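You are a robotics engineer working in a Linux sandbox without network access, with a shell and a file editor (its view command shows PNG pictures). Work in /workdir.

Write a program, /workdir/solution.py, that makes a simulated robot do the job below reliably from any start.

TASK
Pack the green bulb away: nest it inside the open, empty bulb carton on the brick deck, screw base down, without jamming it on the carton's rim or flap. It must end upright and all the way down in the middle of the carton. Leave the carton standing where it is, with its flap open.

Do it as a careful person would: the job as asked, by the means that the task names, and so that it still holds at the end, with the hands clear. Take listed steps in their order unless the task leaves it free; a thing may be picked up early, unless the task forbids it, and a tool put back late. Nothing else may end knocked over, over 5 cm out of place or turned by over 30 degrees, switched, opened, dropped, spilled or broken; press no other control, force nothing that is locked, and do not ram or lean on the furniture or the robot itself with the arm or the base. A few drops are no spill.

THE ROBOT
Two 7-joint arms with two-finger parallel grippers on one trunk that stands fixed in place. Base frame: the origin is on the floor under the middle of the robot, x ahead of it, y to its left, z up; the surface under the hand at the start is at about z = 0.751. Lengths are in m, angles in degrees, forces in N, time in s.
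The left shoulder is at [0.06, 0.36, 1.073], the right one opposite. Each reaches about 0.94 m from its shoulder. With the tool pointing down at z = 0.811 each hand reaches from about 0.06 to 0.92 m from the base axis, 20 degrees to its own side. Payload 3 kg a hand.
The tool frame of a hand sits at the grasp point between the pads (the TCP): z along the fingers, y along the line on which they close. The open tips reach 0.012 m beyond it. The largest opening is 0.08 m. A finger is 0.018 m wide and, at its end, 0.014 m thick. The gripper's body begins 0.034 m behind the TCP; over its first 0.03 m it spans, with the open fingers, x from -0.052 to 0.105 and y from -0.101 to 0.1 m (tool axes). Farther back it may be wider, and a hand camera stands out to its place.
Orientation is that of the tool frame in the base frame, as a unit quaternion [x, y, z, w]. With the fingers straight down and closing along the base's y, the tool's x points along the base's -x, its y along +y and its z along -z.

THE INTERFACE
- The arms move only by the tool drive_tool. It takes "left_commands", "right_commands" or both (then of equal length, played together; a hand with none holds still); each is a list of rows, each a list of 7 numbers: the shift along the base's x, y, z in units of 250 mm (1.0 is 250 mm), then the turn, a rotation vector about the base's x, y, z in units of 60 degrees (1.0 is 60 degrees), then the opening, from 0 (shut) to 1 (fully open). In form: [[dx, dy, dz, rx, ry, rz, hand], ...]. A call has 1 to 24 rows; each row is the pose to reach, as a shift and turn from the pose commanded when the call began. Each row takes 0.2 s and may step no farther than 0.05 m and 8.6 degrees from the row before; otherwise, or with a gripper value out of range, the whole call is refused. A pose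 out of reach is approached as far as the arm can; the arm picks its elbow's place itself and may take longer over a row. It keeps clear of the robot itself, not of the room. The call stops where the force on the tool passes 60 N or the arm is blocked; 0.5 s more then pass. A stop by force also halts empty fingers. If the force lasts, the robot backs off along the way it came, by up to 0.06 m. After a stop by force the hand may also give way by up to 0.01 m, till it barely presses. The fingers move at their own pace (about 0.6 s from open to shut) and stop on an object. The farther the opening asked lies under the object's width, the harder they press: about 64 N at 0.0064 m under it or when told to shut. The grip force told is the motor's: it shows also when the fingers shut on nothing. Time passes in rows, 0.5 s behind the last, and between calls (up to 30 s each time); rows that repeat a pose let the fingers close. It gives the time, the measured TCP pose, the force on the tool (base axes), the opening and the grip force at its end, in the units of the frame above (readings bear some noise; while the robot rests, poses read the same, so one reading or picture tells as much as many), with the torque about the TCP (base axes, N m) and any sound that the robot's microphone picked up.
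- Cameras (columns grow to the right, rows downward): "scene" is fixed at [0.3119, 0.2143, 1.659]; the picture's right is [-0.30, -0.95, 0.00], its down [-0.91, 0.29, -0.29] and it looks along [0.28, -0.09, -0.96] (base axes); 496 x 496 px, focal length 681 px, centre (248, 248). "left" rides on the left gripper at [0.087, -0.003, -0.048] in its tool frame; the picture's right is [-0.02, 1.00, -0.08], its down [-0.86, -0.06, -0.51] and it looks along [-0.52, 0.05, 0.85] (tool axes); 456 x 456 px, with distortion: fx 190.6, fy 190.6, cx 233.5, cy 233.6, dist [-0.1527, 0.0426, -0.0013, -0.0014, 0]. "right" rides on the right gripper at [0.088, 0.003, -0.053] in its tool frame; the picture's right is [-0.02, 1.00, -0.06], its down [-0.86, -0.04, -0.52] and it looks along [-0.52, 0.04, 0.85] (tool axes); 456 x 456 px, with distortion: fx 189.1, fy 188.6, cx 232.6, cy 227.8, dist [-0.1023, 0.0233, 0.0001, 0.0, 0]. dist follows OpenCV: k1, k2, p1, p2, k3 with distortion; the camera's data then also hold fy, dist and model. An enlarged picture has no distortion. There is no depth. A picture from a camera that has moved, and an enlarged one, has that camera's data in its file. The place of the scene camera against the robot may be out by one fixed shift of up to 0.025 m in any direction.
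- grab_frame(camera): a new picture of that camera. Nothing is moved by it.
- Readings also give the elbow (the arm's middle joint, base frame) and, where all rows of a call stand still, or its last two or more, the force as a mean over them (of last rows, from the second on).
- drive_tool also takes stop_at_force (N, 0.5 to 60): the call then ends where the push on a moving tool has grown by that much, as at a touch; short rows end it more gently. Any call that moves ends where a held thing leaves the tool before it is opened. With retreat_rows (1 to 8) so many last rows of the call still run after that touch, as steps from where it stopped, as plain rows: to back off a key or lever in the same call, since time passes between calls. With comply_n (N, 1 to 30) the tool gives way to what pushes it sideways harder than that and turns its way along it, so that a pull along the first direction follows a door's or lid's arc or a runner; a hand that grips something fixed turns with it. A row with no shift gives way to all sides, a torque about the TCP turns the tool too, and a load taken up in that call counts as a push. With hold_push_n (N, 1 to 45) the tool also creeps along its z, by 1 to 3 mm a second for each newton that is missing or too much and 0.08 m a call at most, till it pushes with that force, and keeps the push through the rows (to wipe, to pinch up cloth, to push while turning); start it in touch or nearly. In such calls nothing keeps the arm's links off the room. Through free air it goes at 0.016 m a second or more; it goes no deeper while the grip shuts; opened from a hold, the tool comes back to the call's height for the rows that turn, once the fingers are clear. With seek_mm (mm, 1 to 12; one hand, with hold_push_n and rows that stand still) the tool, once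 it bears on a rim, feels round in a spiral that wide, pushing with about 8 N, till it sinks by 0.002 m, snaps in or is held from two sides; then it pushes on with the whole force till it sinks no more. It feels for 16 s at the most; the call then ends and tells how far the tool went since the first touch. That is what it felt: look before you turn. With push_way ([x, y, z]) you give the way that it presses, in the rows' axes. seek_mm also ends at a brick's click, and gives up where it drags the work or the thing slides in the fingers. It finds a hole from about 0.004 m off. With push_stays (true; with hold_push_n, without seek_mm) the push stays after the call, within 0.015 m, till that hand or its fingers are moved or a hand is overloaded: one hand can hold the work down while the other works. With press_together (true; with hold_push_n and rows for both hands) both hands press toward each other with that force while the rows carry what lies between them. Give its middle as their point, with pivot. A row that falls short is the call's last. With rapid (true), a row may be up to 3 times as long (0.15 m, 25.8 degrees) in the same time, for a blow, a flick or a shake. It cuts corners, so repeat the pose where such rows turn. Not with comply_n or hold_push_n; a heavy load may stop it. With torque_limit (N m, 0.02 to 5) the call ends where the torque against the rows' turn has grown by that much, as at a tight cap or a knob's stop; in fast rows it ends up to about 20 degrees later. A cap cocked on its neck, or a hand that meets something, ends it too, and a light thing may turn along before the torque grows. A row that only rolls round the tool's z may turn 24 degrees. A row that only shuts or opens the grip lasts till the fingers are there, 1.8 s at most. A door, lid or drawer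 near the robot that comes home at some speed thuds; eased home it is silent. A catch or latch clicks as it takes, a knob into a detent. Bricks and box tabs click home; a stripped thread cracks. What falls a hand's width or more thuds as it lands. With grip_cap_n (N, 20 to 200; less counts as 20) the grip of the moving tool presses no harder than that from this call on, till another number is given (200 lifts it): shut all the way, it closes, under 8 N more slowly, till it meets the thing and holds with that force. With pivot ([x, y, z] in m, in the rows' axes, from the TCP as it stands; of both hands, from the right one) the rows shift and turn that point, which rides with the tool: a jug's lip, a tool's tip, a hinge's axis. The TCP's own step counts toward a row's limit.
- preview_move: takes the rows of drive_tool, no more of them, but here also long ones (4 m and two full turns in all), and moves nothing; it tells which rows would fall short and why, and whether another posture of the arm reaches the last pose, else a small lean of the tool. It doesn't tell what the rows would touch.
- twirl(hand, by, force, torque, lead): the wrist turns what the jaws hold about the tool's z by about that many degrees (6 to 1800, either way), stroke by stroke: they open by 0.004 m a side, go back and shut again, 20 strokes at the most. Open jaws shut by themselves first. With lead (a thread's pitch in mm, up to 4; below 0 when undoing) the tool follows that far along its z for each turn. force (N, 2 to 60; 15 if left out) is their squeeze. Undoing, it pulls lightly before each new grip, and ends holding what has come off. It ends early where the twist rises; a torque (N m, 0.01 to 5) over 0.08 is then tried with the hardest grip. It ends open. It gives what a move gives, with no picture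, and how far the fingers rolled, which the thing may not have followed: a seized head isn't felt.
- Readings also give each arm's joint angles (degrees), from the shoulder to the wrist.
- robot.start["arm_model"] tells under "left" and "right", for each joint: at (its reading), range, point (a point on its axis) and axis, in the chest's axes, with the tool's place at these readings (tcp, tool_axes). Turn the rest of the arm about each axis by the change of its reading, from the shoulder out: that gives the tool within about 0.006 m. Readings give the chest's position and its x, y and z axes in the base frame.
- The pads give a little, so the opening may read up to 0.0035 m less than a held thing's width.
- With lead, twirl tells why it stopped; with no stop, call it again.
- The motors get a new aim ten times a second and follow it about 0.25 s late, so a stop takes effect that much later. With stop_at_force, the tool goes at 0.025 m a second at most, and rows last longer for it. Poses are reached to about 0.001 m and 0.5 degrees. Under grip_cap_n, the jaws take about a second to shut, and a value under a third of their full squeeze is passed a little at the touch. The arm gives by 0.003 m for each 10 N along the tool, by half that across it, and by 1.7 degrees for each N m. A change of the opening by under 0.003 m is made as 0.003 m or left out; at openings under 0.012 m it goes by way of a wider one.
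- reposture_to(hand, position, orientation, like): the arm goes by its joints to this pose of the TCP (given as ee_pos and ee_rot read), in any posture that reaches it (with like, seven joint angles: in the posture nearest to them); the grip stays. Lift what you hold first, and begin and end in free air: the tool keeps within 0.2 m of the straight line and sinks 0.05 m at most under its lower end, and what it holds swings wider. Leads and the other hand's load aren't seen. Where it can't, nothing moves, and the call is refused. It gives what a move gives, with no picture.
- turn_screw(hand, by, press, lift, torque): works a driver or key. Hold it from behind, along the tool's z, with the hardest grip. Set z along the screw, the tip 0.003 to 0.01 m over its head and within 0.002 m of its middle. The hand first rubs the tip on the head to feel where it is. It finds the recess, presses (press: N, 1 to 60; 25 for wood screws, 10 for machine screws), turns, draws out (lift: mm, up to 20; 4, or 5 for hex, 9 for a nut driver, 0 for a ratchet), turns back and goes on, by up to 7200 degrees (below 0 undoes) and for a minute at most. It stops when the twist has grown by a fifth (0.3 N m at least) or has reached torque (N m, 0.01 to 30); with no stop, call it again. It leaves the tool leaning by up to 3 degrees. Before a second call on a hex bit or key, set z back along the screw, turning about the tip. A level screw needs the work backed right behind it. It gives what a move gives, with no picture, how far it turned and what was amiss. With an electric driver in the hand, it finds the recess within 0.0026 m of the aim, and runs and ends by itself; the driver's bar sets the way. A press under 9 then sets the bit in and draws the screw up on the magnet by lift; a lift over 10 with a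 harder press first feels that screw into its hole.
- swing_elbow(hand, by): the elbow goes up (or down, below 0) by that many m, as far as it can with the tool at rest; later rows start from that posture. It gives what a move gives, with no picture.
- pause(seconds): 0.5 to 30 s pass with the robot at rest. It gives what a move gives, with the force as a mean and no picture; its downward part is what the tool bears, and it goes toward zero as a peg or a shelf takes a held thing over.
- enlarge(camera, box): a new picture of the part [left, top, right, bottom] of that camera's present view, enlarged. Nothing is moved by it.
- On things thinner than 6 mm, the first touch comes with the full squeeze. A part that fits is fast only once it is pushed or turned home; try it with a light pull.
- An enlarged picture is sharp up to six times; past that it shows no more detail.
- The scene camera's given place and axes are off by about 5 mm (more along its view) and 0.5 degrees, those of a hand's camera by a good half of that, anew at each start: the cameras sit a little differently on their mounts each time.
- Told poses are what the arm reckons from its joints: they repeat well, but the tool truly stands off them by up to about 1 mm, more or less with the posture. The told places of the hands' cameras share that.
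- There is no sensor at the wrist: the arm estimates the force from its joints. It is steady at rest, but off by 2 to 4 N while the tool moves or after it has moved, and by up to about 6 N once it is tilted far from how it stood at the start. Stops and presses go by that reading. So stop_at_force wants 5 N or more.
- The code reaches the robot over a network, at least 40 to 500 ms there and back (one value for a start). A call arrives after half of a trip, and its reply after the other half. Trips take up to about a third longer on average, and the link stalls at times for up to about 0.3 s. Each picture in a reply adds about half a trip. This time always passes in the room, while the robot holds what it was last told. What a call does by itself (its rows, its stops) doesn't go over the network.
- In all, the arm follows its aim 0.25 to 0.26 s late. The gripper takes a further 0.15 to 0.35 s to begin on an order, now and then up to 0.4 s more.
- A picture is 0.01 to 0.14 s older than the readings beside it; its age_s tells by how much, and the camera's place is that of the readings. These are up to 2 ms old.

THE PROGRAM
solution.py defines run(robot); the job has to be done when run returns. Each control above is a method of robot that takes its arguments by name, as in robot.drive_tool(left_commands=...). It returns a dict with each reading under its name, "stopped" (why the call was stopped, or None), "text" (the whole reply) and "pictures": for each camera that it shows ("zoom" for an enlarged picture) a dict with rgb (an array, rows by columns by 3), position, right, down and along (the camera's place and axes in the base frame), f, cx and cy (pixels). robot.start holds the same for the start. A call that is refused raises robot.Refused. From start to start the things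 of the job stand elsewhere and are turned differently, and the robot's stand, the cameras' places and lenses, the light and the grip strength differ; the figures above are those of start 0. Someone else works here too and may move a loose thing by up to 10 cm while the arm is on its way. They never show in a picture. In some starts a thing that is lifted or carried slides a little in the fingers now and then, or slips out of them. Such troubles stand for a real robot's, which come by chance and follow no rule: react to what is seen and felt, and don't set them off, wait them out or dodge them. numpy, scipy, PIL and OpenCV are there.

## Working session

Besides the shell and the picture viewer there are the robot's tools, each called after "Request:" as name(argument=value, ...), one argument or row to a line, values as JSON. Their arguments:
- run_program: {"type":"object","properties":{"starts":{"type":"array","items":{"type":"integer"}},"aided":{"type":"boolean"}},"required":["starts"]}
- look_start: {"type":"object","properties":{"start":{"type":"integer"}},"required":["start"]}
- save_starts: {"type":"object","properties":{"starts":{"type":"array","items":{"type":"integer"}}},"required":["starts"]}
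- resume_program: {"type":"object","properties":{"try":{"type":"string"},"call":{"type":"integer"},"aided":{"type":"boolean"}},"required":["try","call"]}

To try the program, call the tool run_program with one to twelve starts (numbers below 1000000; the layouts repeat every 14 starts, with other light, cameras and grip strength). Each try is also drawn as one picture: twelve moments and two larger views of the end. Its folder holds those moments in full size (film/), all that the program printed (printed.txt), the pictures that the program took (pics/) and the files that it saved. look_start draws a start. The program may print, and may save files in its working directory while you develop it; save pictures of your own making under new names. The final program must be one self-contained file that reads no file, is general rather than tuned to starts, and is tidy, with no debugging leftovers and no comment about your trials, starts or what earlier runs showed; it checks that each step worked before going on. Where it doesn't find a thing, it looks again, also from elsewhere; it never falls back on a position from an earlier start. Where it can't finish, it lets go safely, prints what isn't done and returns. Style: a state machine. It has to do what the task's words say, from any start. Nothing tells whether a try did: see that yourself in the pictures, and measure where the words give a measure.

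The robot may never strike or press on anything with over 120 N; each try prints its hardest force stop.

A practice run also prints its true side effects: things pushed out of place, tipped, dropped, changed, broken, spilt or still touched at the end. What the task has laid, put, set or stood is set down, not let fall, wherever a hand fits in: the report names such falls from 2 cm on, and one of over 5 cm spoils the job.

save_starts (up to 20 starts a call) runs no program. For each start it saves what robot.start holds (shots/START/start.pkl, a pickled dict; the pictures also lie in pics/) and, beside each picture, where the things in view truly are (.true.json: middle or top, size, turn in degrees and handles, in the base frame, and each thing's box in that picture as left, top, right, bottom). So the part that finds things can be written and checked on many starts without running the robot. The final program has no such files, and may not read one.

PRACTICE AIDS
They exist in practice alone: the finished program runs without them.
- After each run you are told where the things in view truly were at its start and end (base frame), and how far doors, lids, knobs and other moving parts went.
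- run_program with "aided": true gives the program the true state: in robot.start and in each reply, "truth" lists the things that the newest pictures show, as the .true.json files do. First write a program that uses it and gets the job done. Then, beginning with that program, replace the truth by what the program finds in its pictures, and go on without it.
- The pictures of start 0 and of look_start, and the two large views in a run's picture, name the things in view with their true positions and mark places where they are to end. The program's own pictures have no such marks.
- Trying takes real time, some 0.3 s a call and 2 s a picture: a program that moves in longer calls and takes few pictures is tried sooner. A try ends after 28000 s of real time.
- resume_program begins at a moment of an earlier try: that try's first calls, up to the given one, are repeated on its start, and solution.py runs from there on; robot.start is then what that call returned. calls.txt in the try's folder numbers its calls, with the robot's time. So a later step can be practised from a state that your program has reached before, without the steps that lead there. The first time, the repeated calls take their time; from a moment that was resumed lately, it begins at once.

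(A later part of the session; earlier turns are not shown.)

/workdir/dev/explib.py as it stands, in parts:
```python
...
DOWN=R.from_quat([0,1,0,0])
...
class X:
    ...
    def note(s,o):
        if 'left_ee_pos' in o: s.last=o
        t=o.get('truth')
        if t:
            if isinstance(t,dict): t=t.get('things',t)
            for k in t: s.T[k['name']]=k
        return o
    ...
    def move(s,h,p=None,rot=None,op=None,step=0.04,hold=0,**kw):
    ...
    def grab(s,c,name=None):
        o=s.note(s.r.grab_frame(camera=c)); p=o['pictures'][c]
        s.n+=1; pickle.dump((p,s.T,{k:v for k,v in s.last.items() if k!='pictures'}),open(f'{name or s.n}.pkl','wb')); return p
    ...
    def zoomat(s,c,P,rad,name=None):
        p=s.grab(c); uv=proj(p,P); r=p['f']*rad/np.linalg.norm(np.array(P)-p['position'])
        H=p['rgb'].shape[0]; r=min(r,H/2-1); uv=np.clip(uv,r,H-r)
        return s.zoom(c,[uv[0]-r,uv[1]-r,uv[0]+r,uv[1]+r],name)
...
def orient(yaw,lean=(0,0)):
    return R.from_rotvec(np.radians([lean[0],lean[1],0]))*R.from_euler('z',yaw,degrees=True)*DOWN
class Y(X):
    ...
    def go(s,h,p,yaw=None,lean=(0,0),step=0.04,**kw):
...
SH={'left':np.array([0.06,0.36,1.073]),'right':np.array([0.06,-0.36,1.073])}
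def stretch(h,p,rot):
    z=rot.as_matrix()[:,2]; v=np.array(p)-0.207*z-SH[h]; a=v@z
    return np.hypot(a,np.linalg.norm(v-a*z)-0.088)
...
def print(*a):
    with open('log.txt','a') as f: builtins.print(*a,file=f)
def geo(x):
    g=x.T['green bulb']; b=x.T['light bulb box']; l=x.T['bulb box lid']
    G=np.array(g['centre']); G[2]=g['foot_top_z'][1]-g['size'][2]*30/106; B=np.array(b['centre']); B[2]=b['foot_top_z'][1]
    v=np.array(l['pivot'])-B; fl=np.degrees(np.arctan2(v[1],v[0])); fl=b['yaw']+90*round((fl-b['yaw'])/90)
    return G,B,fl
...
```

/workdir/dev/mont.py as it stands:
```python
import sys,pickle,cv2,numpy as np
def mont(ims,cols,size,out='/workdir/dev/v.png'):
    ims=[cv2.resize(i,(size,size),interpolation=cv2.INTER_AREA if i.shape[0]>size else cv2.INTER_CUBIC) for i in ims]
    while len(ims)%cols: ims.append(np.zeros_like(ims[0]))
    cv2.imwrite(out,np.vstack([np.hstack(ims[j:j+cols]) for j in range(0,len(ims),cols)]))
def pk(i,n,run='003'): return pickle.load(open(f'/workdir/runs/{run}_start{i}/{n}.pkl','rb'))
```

View /workdir/dev/v.png

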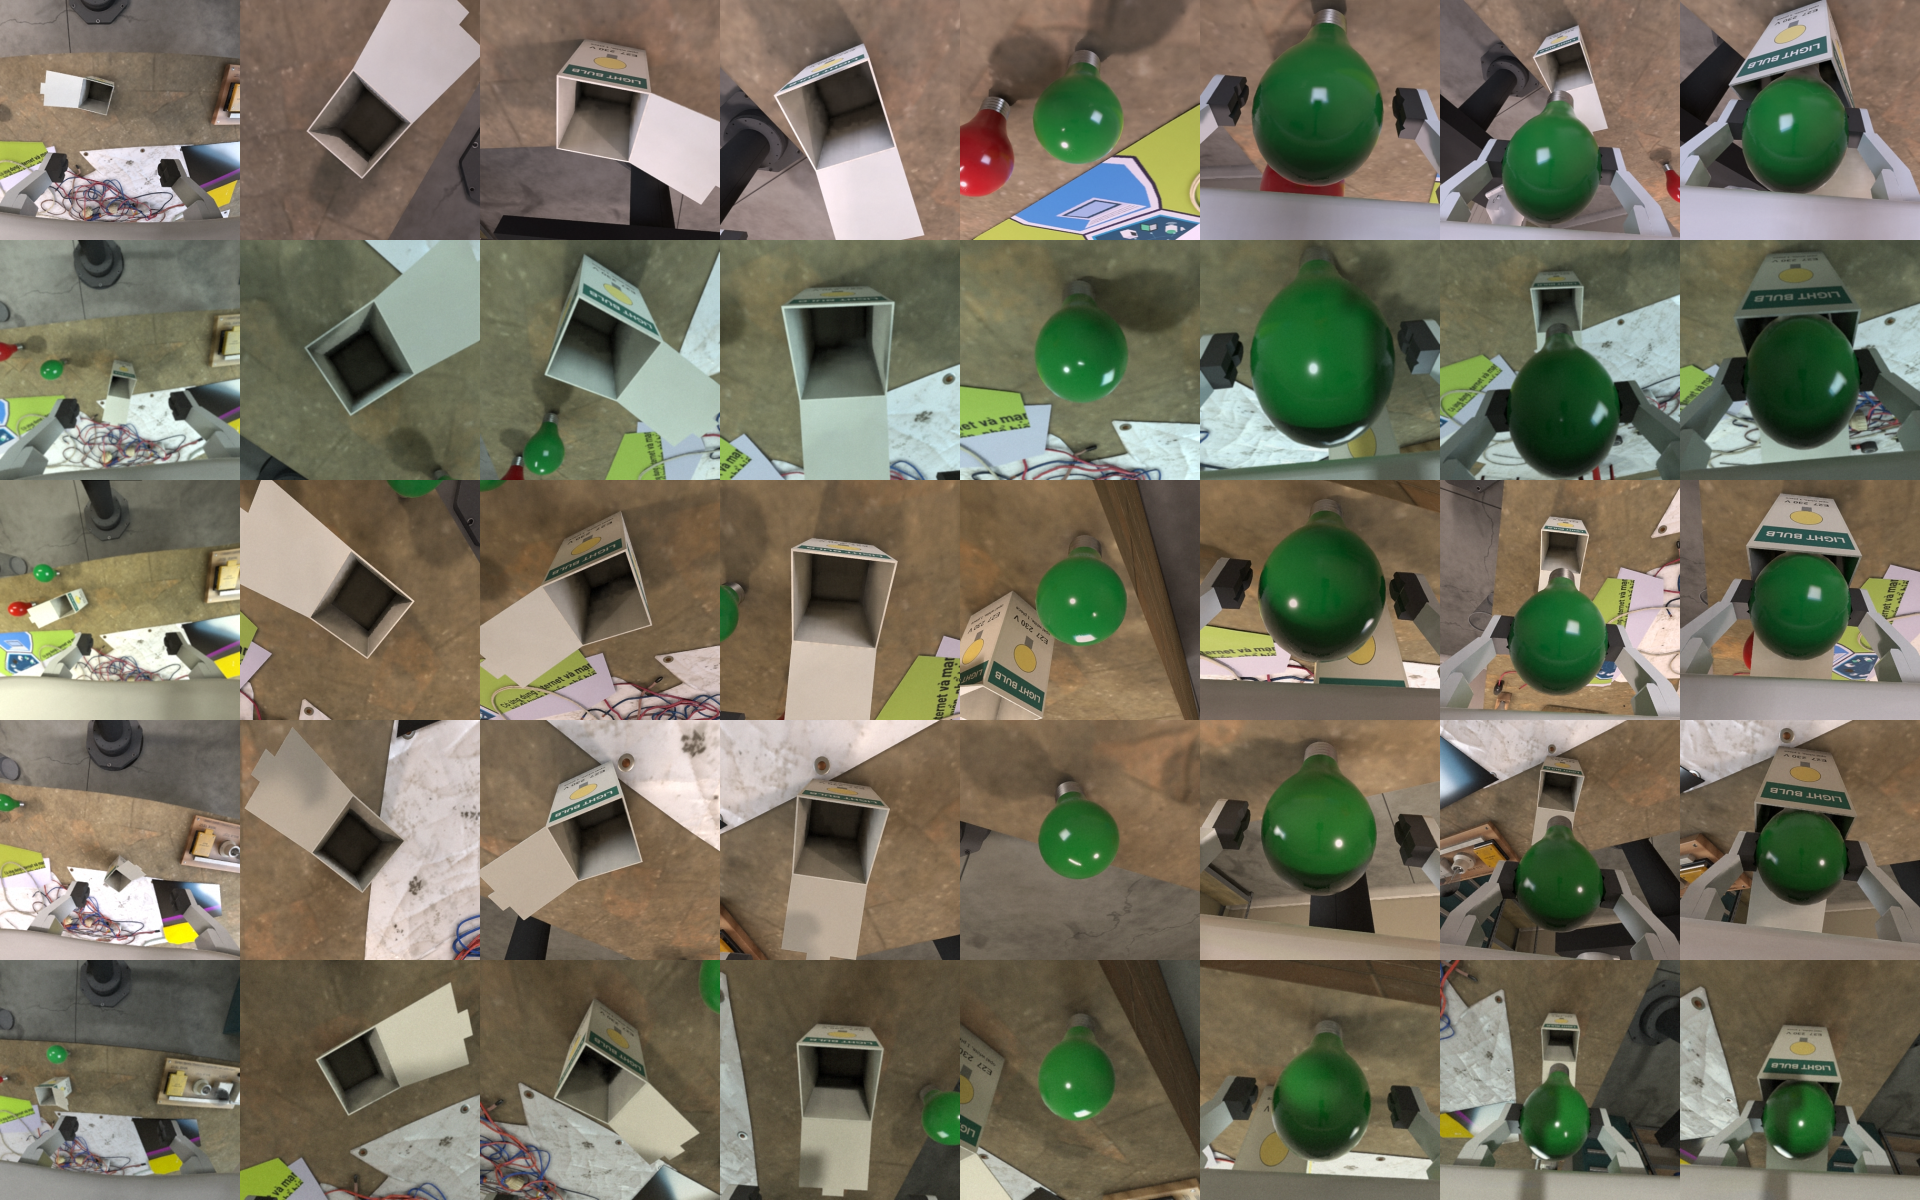

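```bash
cd /workdir; cat dev/explib.py > solution.py; cat >> solution.py <<'E'
def short(s,h):
    o=s.last; g=s.T.get('green bulb')
    print(o['t'],o[h+'_gripper_width'],[l for l in o['text'].split('\n') if not l.startswith(('left','right','chest','t:','truth'))],'G',g['centre'],'rel',R.from_quat(o[h+'_ee_rot']).inv().apply((np.array(g['centre'])-o[h+'_ee_pos'])*1000).round(1),g['tilt'],g['yaw'])
Y.show=lambda s,h:0
def run(robot):
    x=Y(robot)
    G,B,fl=geo(x)
    h=min(SH,key=lambda h:stretch(h,G,DOWN)); sg=1 if h=='left' else -1; o='left' if h=='right' else 'right'
    x.go(o,[0.42,-sg*0.55,B[2]+0.25],0)
    x.go(h,G+[0,0,0.1],0)
    for dz in (10,12,14,17):
        G,B,fl=geo(x); print('dz',dz)
        if x.T['green bulb']['tilt']>10: break
        x.go(h,G+[0,0,dz/1000],step=0.01)
        x.move(h,op=0,hold=3,grip_cap_n=30); short(x,h)
        x.go(h,G+[0,0,dz/1000+0.004],step=0.01); short(x,h)
        x.go(h,G+[0,0,dz/1000+0.004],40);x.go(h,G+[0,0,dz/1000+0.004],0); short(x,h)
        x.go(h,G+[0,0,dz/1000],step=0.01)
        x.move(h,op=1,hold=3); short(x,h)
    for t in (3,6,9,12,16,25):
        G,B,fl=geo(x); print('tilt',t)
        if x.T['green bulb']['tilt']>10: break
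        x.go(h,G+[0,0,0.008],0,step=0.01)
        x.move(h,op=0,hold=3,grip_cap_n=30)
        x.go(h,G+[0,0,0.013],0,(0,t))
        x.go(h,G+[0,0,0.0],0,(0,t),step=0.001,stop_at_force=6); short(x,h); print(x.last[h+'_ee_pos'][2]-G[2],x.last[h+'_contact_force'])
        x.move(h,op=1,hold=5); short(x,h)
    x.go(h,G+[0,0,0.1],0)
    for i in range(4): x.note(robot.pause(seconds=2)); short(x,h)
    P=np.array(x.T['green bulb']['centre'])
    for i,(yaw,pitch) in enumerate(((0,15),(70,0),(-70,10))):
        lean=R.from_euler('z',yaw,degrees=True).apply([0,pitch,0])[:2]; rot=orient(yaw,lean); a=np.radians(20)
        x.go(h,P-rot.apply(np.array([0.09,0,-0.05])+0.25*np.array([-np.sin(a),0,np.cos(a)])),yaw,lean); x.grab(h,f'lie{i}_w'); x.zoomat(h,P,0.08,f'lie{i}'); short(x,h)
E
```

```text
(no output)
```

Request:
run_program(
  starts=[4,12],
  aided=true,
)

```text
start 4: the program ran to its end; ended at 101 s after 67 calls; force stops 0; side effects: none; picture: runs/005_start4/film.png
truly, at the start (base frame, m): green bulb middle [0.58, -0.178, 0.77], turned -12.0 degrees; light bulb box middle [0.741, 0.151, 0.774], turned -106.0 degrees; bulb box lid middle [0.796, 0.135, 0.844], turned to 150.0 degrees (shut 0.0, open 150.0); red bulb middle [0.639, -0.39, 0.77], turned -89.0 degrees; test clamp lid middle [0.608, 0.431, 0.756], turned to -0.0 degrees (shut 0.0, open 100.0)
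truly, at the end (base frame, m): green bulb middle [0.557, -0.243, 0.742], turned -153.0 degrees; light bulb box middle [0.741, 0.151, 0.774], turned -106.0 degrees; red bulb middle [0.639, -0.39, 0.77], turned -89.0 degrees; blackened bulb middle [0.61, 0.533, 0.806], turned -89.0 degrees; breaker switch middle [0.601, 0.691, 0.787], turned to -28.0 degrees (shut -28.0, open 28.0); test clamp lid middle [0.608, 0.431, 0.756], turned to -0.0 degrees (shut 0.0, open 100.0); white banner offcut middle [0.948, -0.388, 0.721], its own corners [[0.784, -0.119, 0.72], [1.02, -0.676, 0.72], [1.069, -0.656, 0.72], [0.955, -0.187, 0.722]], 100% lying open; green printed banner middle [0.865, -0.461, 0.721], its own corners [[0.77, -0.155, 0.721], [0.759, -0.842, 0.721], [1.069, -0.686, 0.722], [0.963, -0.407, 0.721]], 100% lying open
truly, parts that move: bulb box lid turns from 0 (shut) to 150 (open) degrees: 150 at the start, 150 to 150 on the way, 150 at the end; test clamp lid turns from 0 (shut) to 100 (open) degrees: -0 at the start, -0 to -0 on the way, -0 at the end; breaker switch turns from -28 (shut) to 28 (open) degrees: -28 at the start, -28 to -28 on the way, -28 at the end

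start 12: the program ran to its end; ended at 116 s after 67 calls; force stops 0; side effects: none; picture: runs/005_start12/film.png
truly, at the start (base frame, m): green bulb middle [0.773, -0.175, 0.809], turned 80.0 degrees; light bulb box middle [0.655, 0.064, 0.813], turned -59.0 degrees; bulb box lid middle [0.712, 0.098, 0.888], turned to 150.0 degrees (shut 0.0, open 150.0); red bulb middle [0.675, -0.36, 0.809], turned -93.0 degrees
truly, at the end (base frame, m): green bulb middle [0.705, -0.26, 0.782], turned 2.0 degrees; light bulb box middle [0.655, 0.064, 0.813], turned -59.0 degrees; red bulb middle [0.675, -0.36, 0.809], turned -93.0 degrees; white banner offcut middle [1.028, -0.433, 0.757], its own corners [[0.859, -0.111, 0.757], [1.09, -0.77, 0.757], [1.149, -0.75, 0.757], [1.051, -0.201, 0.759]], 100% lying open; bulb box lid middle [0.712, 0.098, 0.888], turned to 150.0 degrees (shut 0.0, open 150.0); blackened bulb middle [0.705, 0.652, 0.847], turned -93.0 degrees; taped-off cord end middle [0.958, -0.016, 0.76], turned 99.0 degrees; green printed banner middle [0.927, -0.511, 0.758], its own corners [[0.84, -0.152, 0.757], [0.778, -0.941, 0.757], [1.146, -0.784, 0.759], [1.044, -0.456, 0.758]], 100% lying open; test clamp lid middle [0.695, 0.534, 0.794], turned to -0.0 degrees (shut 0.0, open 100.0); long blue wire end middle [1.097, -0.263, 0.759], turned -75.0 degrees
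truly, parts that move: bulb box lid turns from 0 (shut) to 150 (open) degrees: 150 at the start, 150 to 150 on the way, 150 at the end; test clamp lid turns from 0 (shut) to 100 (open) degrees: -0 at the start, -0 to -0 on the way, -0 at the end
```

```bash
cd /workdir; paste <(cut -c1-100 runs/005_start4/log.txt) <(cut -c1-100 runs/005_start12/log.txt)
```

```text
dz 10	dz 10
10.2 0.0525 [] G [0.58, -0.178, 0.771] rel [-0.2 -0.1 31.4] 0 -12.0	10.5 0.0612 [] G [0.773, -0.174, 0.809] rel [ 0.3  0.6 33.1] 0 79.0
11.0 0.0525 [] G [0.58, -0.178, 0.774] rel [-0.6 -0.3 32.2] 0 -12.0	11.4 0.0612 [] G [0.773, -0.174, 0.813] rel [ 0.   0.6 32.4] 1 80.0
14.5 0.0525 [] G [0.58, -0.177, 0.774] rel [-0.1  0.2 32.2] 0 -12.0	15.3 0.0612 [] G [0.773, -0.174, 0.814] rel [ 0.1  0.6 32.6] 0 79.0
17.1 0.0799 [] G [0.58, -0.178, 0.77] rel [ 0.1  0.6 33.2] 0 -12.0	18.1 0.08 [] G [0.773, -0.174, 0.809] rel [ 0.1  0.6 33.2] 0 79.0
dz 12	dz 12
20.2 0.0522 [] G [0.58, -0.178, 0.771] rel [-0.6 -0.  33.3] 0 -13.0	21.9 0.0606 [] G [0.773, -0.174, 0.809] rel [-0.7  0.4 35. ] 0 79.0
21.0 0.0522 [] G [0.581, -0.178, 0.774] rel [-0.4 -0.1 33.5] 1 -13.0	22.8 0.0606 [] G [0.773, -0.173, 0.813] rel [-0.   0.7 34.7] 0 80.0
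24.6 0.0522 [] G [0.581, -0.178, 0.775] rel [-1.  -0.  33.4] 0 -13.0	26.7 0.0606 [] G [0.774, -0.173, 0.813] rel [-0.9  1.  35.1] 0 80.0
27.1 0.0799 [] G [0.581, -0.178, 0.77] rel [-0.7  0.  34.1] 0 -13.0	29.6 0.0796 [] G [0.774, -0.173, 0.809] rel [-0.7  0.7 35.6] 0 79.0
dz 14	dz 14
30.3 0.0522 [] G [0.581, -0.178, 0.77] rel [-0.4  0.2 36.6] 0 -13.0	33.3 0.0606 [] G [0.774, -0.172, 0.809] rel [-0.6  1.  37.5] 1 79.0
31.0 0.0522 [] G [0.582, -0.178, 0.774] rel [-0.6 -0.3 36. ] 0 -13.0	34.2 0.0606 [] G [0.775, -0.173, 0.813] rel [-0.7  0.2 36.9] 1 79.0
34.6 0.0522 [] G [0.581, -0.178, 0.774] rel [-0.4  0.4 36.3] 0 -14.0	38.1 0.0606 [] G [0.774, -0.172, 0.813] rel [-0.1  0.3 37.4] 1 79.0
37.1 0.0799 [] G [0.582, -0.177, 0.77] rel [-0.7  0.5 36.8] 0 -14.0	41.0 0.0796 [] G [0.775, -0.172, 0.809] rel [-0.8  0.4 37.5] 0 79.0
dz 17	dz 17
40.3 0.0518 [] G [0.582, -0.177, 0.771] rel [-0.5  0.3 37.7] 0 -14.0	44.7 0.06 [] G [0.775, -0.172, 0.809] rel [-0.2  0.5 40.3] 0 79.0
41.1 0.0518 [] G [0.582, -0.177, 0.776] rel [-0.  -0.1 38.1] 0 -14.0	45.7 0.06 [] G [0.775, -0.171, 0.813] rel [-0.3  1.  40.1] 0 79.0
44.6 0.0518 [] G [0.583, -0.177, 0.776] rel [-0.1  0.3 37.9] 0 -14.0	49.6 0.06 [] G [0.775, -0.171, 0.813] rel [-0.1  0.7 40.6] 0 79.0
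47.2 0.0795 [] G [0.582, -0.177, 0.77] rel [-0.3  0.1 39.5] 0 -14.0	52.6 0.08 [] G [0.775, -0.171, 0.809] rel [-0.   1.2 40.5] 0 79.0
tilt 3	tilt 3
STOP stopped in row 8 (right hand): the force on the tool changed by as much as was asked; the comma	STOP stopped in row 10 (right hand): the force on the tool changed by as much as was asked; the comm
53.1 0.0522 ["stopped in row 8 (right hand): the force on the tool changed by as much as was asked; 	59.7 0.0608 ["stopped in row 10 (right hand): the force on the tool changed by as much as was asked;
0.008684905660377495 [-1.6, -1.9, 2.1]	0.008416981132075452 [1.4, 1.4, 2.0]
55.3 0.0799 [] G [0.578, -0.177, 0.77] rel [ 2.7  0.4 31. ] 0 -14.0	62.1 0.0798 [] G [0.772, -0.17, 0.809] rel [ 1.7  1.  31.8] 1 79.0
tilt 6	tilt 6
STOP stopped in row 8 (right hand): the force on the tool changed by as much as was asked; the comma	STOP stopped in row 9 (right hand): the force on the tool changed by as much as was asked; the comma
61.4 0.0522 ["stopped in row 8 (right hand): the force on the tool changed by as much as was asked; 	69.0 0.061 ["stopped in row 9 (right hand): the force on the tool changed by as much as was asked; t
0.008884905660377473 [-1.0, -0.3, 2.2]	0.009016981132075497 [0.6, 1.0, 2.7]
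63.5 0.0799 [] G [0.57, -0.176, 0.77] rel [ 4.9  0.4 32. ] 0 -14.0	71.4 0.08 [] G [0.76, -0.171, 0.81] rel [ 8.8 -1.4 33.4] 4 80.0
tilt 9	tilt 9
STOP stopped in row 9 (right hand): the force on the tool changed by as much as was asked; the comma	STOP stopped in row 10 (right hand): the force on the tool changed by as much as was asked; the comm
70.0 0.0522 ["stopped in row 9 (right hand): the force on the tool changed by as much as was asked; 	79.0 0.0612 ["stopped in row 10 (right hand): the force on the tool changed by as much as was asked;
0.008984905660377462 [-1.0, -2.7, 2.5]	0.008716981132075419 [2.0, 1.3, 2.2]
72.0 0.0799 [] G [0.559, -0.176, 0.771] rel [ 6.1  0.3 31.6] 1 -14.0	81.4 0.08 [] G [0.749, -0.166, 0.81] rel [ 5.9  5.4 36.4] 4 81.0
tilt 12	tilt 12
STOP stopped in row 8 (right hand): the force on the tool changed by as much as was asked; the comma	STOP stopped in row 8 (right hand): the force on the tool changed by as much as was asked; the comma
78.6 0.0522 ["stopped in row 8 (right hand): the force on the tool changed by as much as was asked; 	88.8 0.0602 ["stopped in row 8 (right hand): the force on the tool changed by as much as was asked; 
0.009084905660377451 [-0.7, -1.8, 2.8]	0.009316981132075464 [0.8, 0.5, 2.5]
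80.8 0.0799 [] G [0.557, -0.243, 0.742] rel [ -9.8 -66.6  60. ] 78 -153.0	91.2 0.08 [] G [0.701, -0.26, 0.783] rel [ 34.2 -93.6  70.7] 76 3.0
tilt 16	tilt 16
84.7 0.0799 [] G [0.557, -0.243, 0.742] rel [ -0.8  -0.3 119.7] 78 -153.0	95.5 0.08 [] G [0.705, -0.26, 0.782] rel [ -3.5  -0.2 127.8] 76 2.0
87.2 0.0799 [] G [0.557, -0.243, 0.742] rel [ -0.8  -0.3 119.7] 78 -153.0	98.3 0.08 [] G [0.705, -0.26, 0.782] rel [ -3.5  -0.2 127.8] 76 2.0
89.8 0.0799 [] G [0.557, -0.243, 0.742] rel [ -0.8  -0.3 119.7] 78 -153.0	101.0 0.08 [] G [0.705, -0.26, 0.782] rel [ -3.5  -0.2 127.8] 76 2.0
92.4 0.0799 [] G [0.557, -0.243, 0.742] rel [ -0.8  -0.3 119.7] 78 -153.0	103.8 0.08 [] G [0.705, -0.26, 0.782] rel [ -3.5  -0.2 127.8] 76 2.0
93.3 0.0799 [] G [0.557, -0.243, 0.742] rel [  3.5  -0.2 185.4] 78 -153.0	105.2 0.08 [] G [0.705, -0.26, 0.782] rel [  4.2  -1.4 184.6] 76 2.0
96.2 0.0799 [] G [0.557, -0.243, 0.742] rel [  4.8   1.  184. ] 78 -153.0	108.9 0.08 [] G [0.705, -0.26, 0.782] rel [  2.9   1.5 185.2] 76 2.0
100.9 0.0799 [] G [0.557, -0.243, 0.742] rel [  4.3  -1.3 185.4] 78 -153.0	114.6 0.08 [] G [0.705, -0.26, 0.782] rel [  4.2  -0.2 184.5] 76 2.0
```

```bash
cd /workdir/dev; python3 -c "
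from mont import *
def green(rgb,s=1.2):
    a=cv2.GaussianBlur(rgb.astype(np.float32),(0,0),s); return (a[...,1]-np.maximum(a[...,0],a[...,2]))/(a[...,1]+6)
ims=[]
for i,n,r in [(i,n,'003') for i in (2,3,6,9,10,11) for n in 'bulb1 bulb3 held1'.split()]+[(i,n,'005') for i in (4,12) for n in 'lie0 lie1 lie2'.split()]:
    im=pk(i,n,r)[0]['rgb']; g=green(im); o=im[:,:,::-1].copy()
    for t,c in ((0.15,(255,0,255)),(0.3,(0,255,255))):
        cv2.drawContours(o,cv2.findContours((g>t).astype(np.uint8),0,1)[0],-1,c,1)
    cv2.putText(o,'%.2f'%np.median(g[g>0.3]),(10,30),0,1,(0,255,255),2)
    ims.append(o)
mont(ims,6,300)"
```

```text
(no output)
```

View /workdir/dev/v.png

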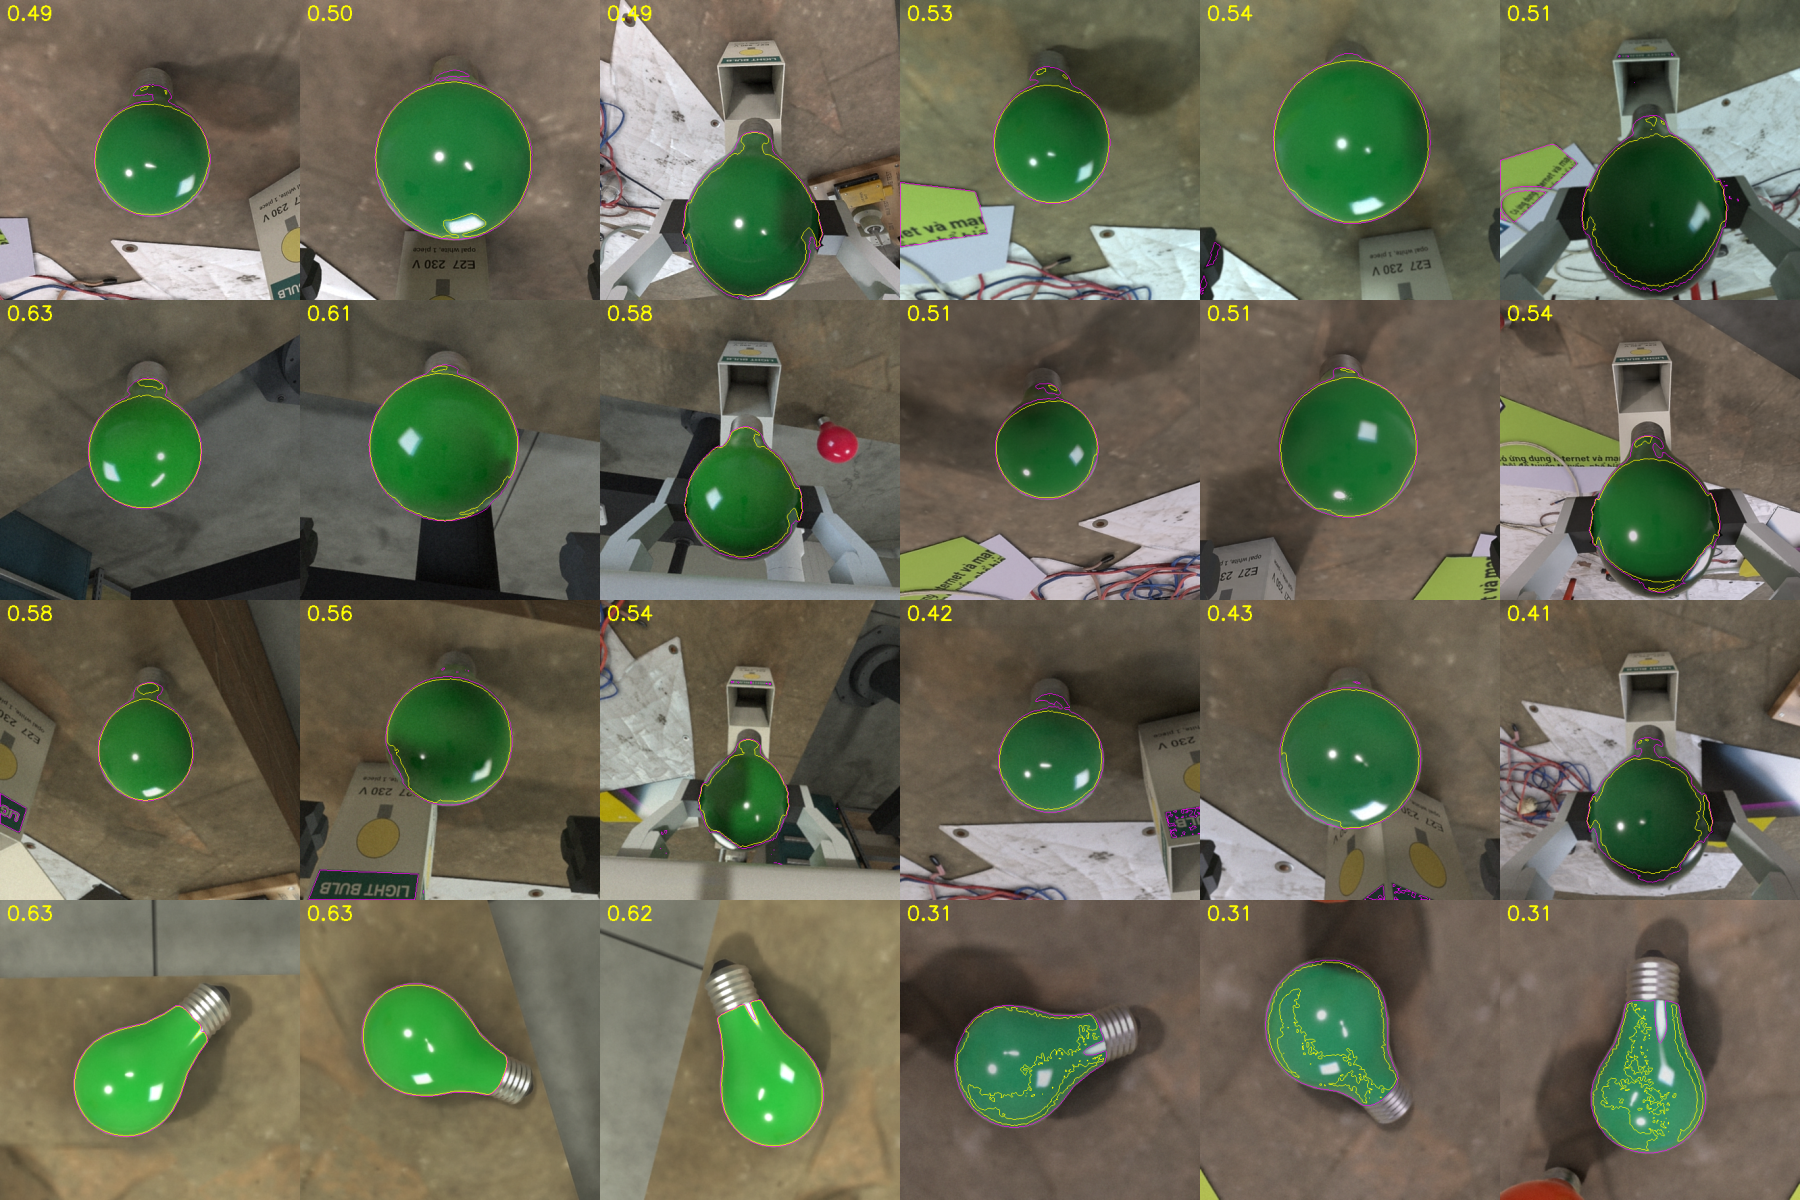

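```bash
cd /workdir/dev; cat > prof.py <<'E'
from mont import *
from scipy.optimize import least_squares
def rays(p):
    a=cv2.GaussianBlur(p['rgb'].astype(np.float32),(0,0),1.2); g=np.minimum(a[...,1]-a[...,0],2*(a[...,1]-a[...,2]))/(a[...,1]+6)
    c=max(cv2.findContours((g>0.2).astype(np.uint8),0,1)[0],key=cv2.contourArea)[::4,0]+0.5
    d=np.outer((c[:,0]-p['cx'])/p['f'],p['right'])+np.outer((c[:,1]-p['cy'])/p['f'],p['down'])+p['along']
    return p['position'],d/np.linalg.norm(d,axis=1)[:,None]
for i in (4,12):
    D=[pk(i,f'lie{k}','005') for k in range(3)]; g=D[0][1]['green bulb']; O=[rays(d[0]) for d in D]
    st=g['size'][2]/106/(g['size'][0]/60); print(g,st)
    K=np.array([0,.25,.5,.75,1,1.25,1.5]); T=np.linspace(0,1.5,31)
    def res(x):
        ax=np.array([np.cos(x[3])*np.cos(x[4]),np.sin(x[3])*np.cos(x[4]),np.sin(x[4])]); M=np.eye(3)+(1/x[6]-1)*np.outer(ax,ax)
        r=np.interp(T,K,[1,*x[7:13]])*x[5]; out=[]
        for k,(o,d) in enumerate(O):
            o=M@(o-x[:3]+x[13+3*k:16+3*k]); d=d@M; d/=np.linalg.norm(d,axis=1)[:,None]
            c=-np.outer(T*x[5],ax)-o
            out.append((np.sqrt((c*c).sum(1)-(d@c.T)**2)-r).min(1))
        return np.concatenate(out+[x[13:],[(x[5]-g['size'][0]/2)*3]])*1000
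    best=min((least_squares(res,[*(np.array(g['centre'])+0.022*np.array([np.cos(a),np.sin(a),0.2])),a,0.22,g['size'][0]/2,st,.95,.83,.7,.56,.47,.42]+[0]*9,loss='soft_l1',f_scale=0.1,x_scale=[1e-3]*3+[.02,.02,1e-3]+[.02]*7+[1e-3]*9,max_nfev=60) for a in np.arange(0,6.2,1.05)),key=lambda r:r.cost)
    print(best.x[:13].round(4),np.median(abs(best.fun)))
E
python3 prof.py
```

```text
{'name': 'green bulb', 'centre': [0.557, -0.243, 0.742], 'size': [0.055, 0.055, 0.101], 'yaw': -153.0, 'tilt': 78, 'foot_top_z': [0.694, 0.79]} 1.0394511149228132
[ 0.5714 -0.2573  0.7514  5.4397  0.1645  0.0269  1.0397  0.9026  0.7705
  0.6603  0.5845  0.5237  0.1446] 0.15828121562752595
{'name': 'green bulb', 'centre': [0.705, -0.26, 0.782], 'size': [0.063, 0.063, 0.105], 'yaw': 2.0, 'tilt': 76, 'foot_top_z': [0.726, 0.838]} 0.9433962264150944
[ 6.8810e-01 -2.6380e-01  1.0236e+00  5.0576e+00 -1.6960e-01  6.0000e-04
  8.8380e-01  9.4650e-01  7.1430e-01  6.9460e-01  4.1870e-01  2.2880e-01
  3.8890e-01] 0.009523022719699275
```

```bash
cd /workdir/dev; python3 - <<'E'
exec(open('prof.py').read().split('for i in (4,12)')[0])
for i in (4,12):
  for k in range(3):
    p,T,_=pk(i,f'lie{k}','005'); g=T['green bulb']; o,d=rays(p); st=g['size'][2]/106/(g['size'][0]/60); a=g['size'][0]/2
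    P=o+d*((g['centre'][2]+0.003-o[2])/d[:,2])[:,None]
    m=cv2.moments((P[:,:2]*1000).astype(np.float32)); th=0.5*np.arctan2(2*m['mu11'],m['mu20']-m['mu02']); u=np.array([np.cos(th),np.sin(th),0])
    if (P.mean(0)-g['centre'])@u<0:u=-u
    e=np.radians(90-g['tilt']); ax=u*np.cos(e)+[0,0,np.sin(e)]
    n=np.cross(d,ax); n/=np.linalg.norm(n,axis=1)[:,None]; C=np.array(g['centre']); 
    for _ in range(3): rho=n@(o-C); C=C+n.mean(0)*(rho.max()+rho.min())/2
    M=np.eye(3)+(1/st-1)*np.outer(ax,ax); oo=M@(o-C); dd=d@M; dd/=np.linalg.norm(dd,axis=1)[:,None]
    b=dd@ax; t=(oo@ax-b*(dd@oo))/(1-b*b); keep=t>t.min()+0.005
    ts=np.arange(-0.03,0.04,0.0002); c=np.outer(ts,ax)-oo; r=np.sqrt((c*c).sum(1)-(dd[keep]@c.T)**2).min(0); t0=ts[r.argmax()]; t0=t.max()-r.max()
    print(i,k,'R',r.max().round(4),a,'argmax',((t0-ts[r.argmax()])/a).round(2),'end',((t0-t.min())/a).round(2),(np.interp(t0-np.arange(0,1.6,.25)*a,ts,r)/r.max()).round(3))
E
```

```text
4 0 R 0.0271 0.0275 argmax 0.02 end 1.77 [0.985 0.904 0.78  0.66  0.582 0.506 0.453]
4 1 R 0.0272 0.0275 argmax 0.03 end 1.87 [0.974 0.905 0.77  0.636 0.539 0.453 0.382]
4 2 R 0.0272 0.0275 argmax 0.03 end 1.73 [0.979 0.922 0.789 0.658 0.416 0.201 0.107]
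12 0 R 0.031 0.0315 argmax 0.03 end 1.84 [0.979 0.9   0.77  0.64  0.442 0.248 0.142]
12 1 R 0.0306 0.0315 argmax 0.1 end 2.06 [0.926 0.934 0.806 0.676 0.566 0.493 0.432]
12 2 R 0.0311 0.0315 argmax 0.01 end 1.76 [0.986 0.864 0.619 0.383 0.191 0.117 0.085]
```

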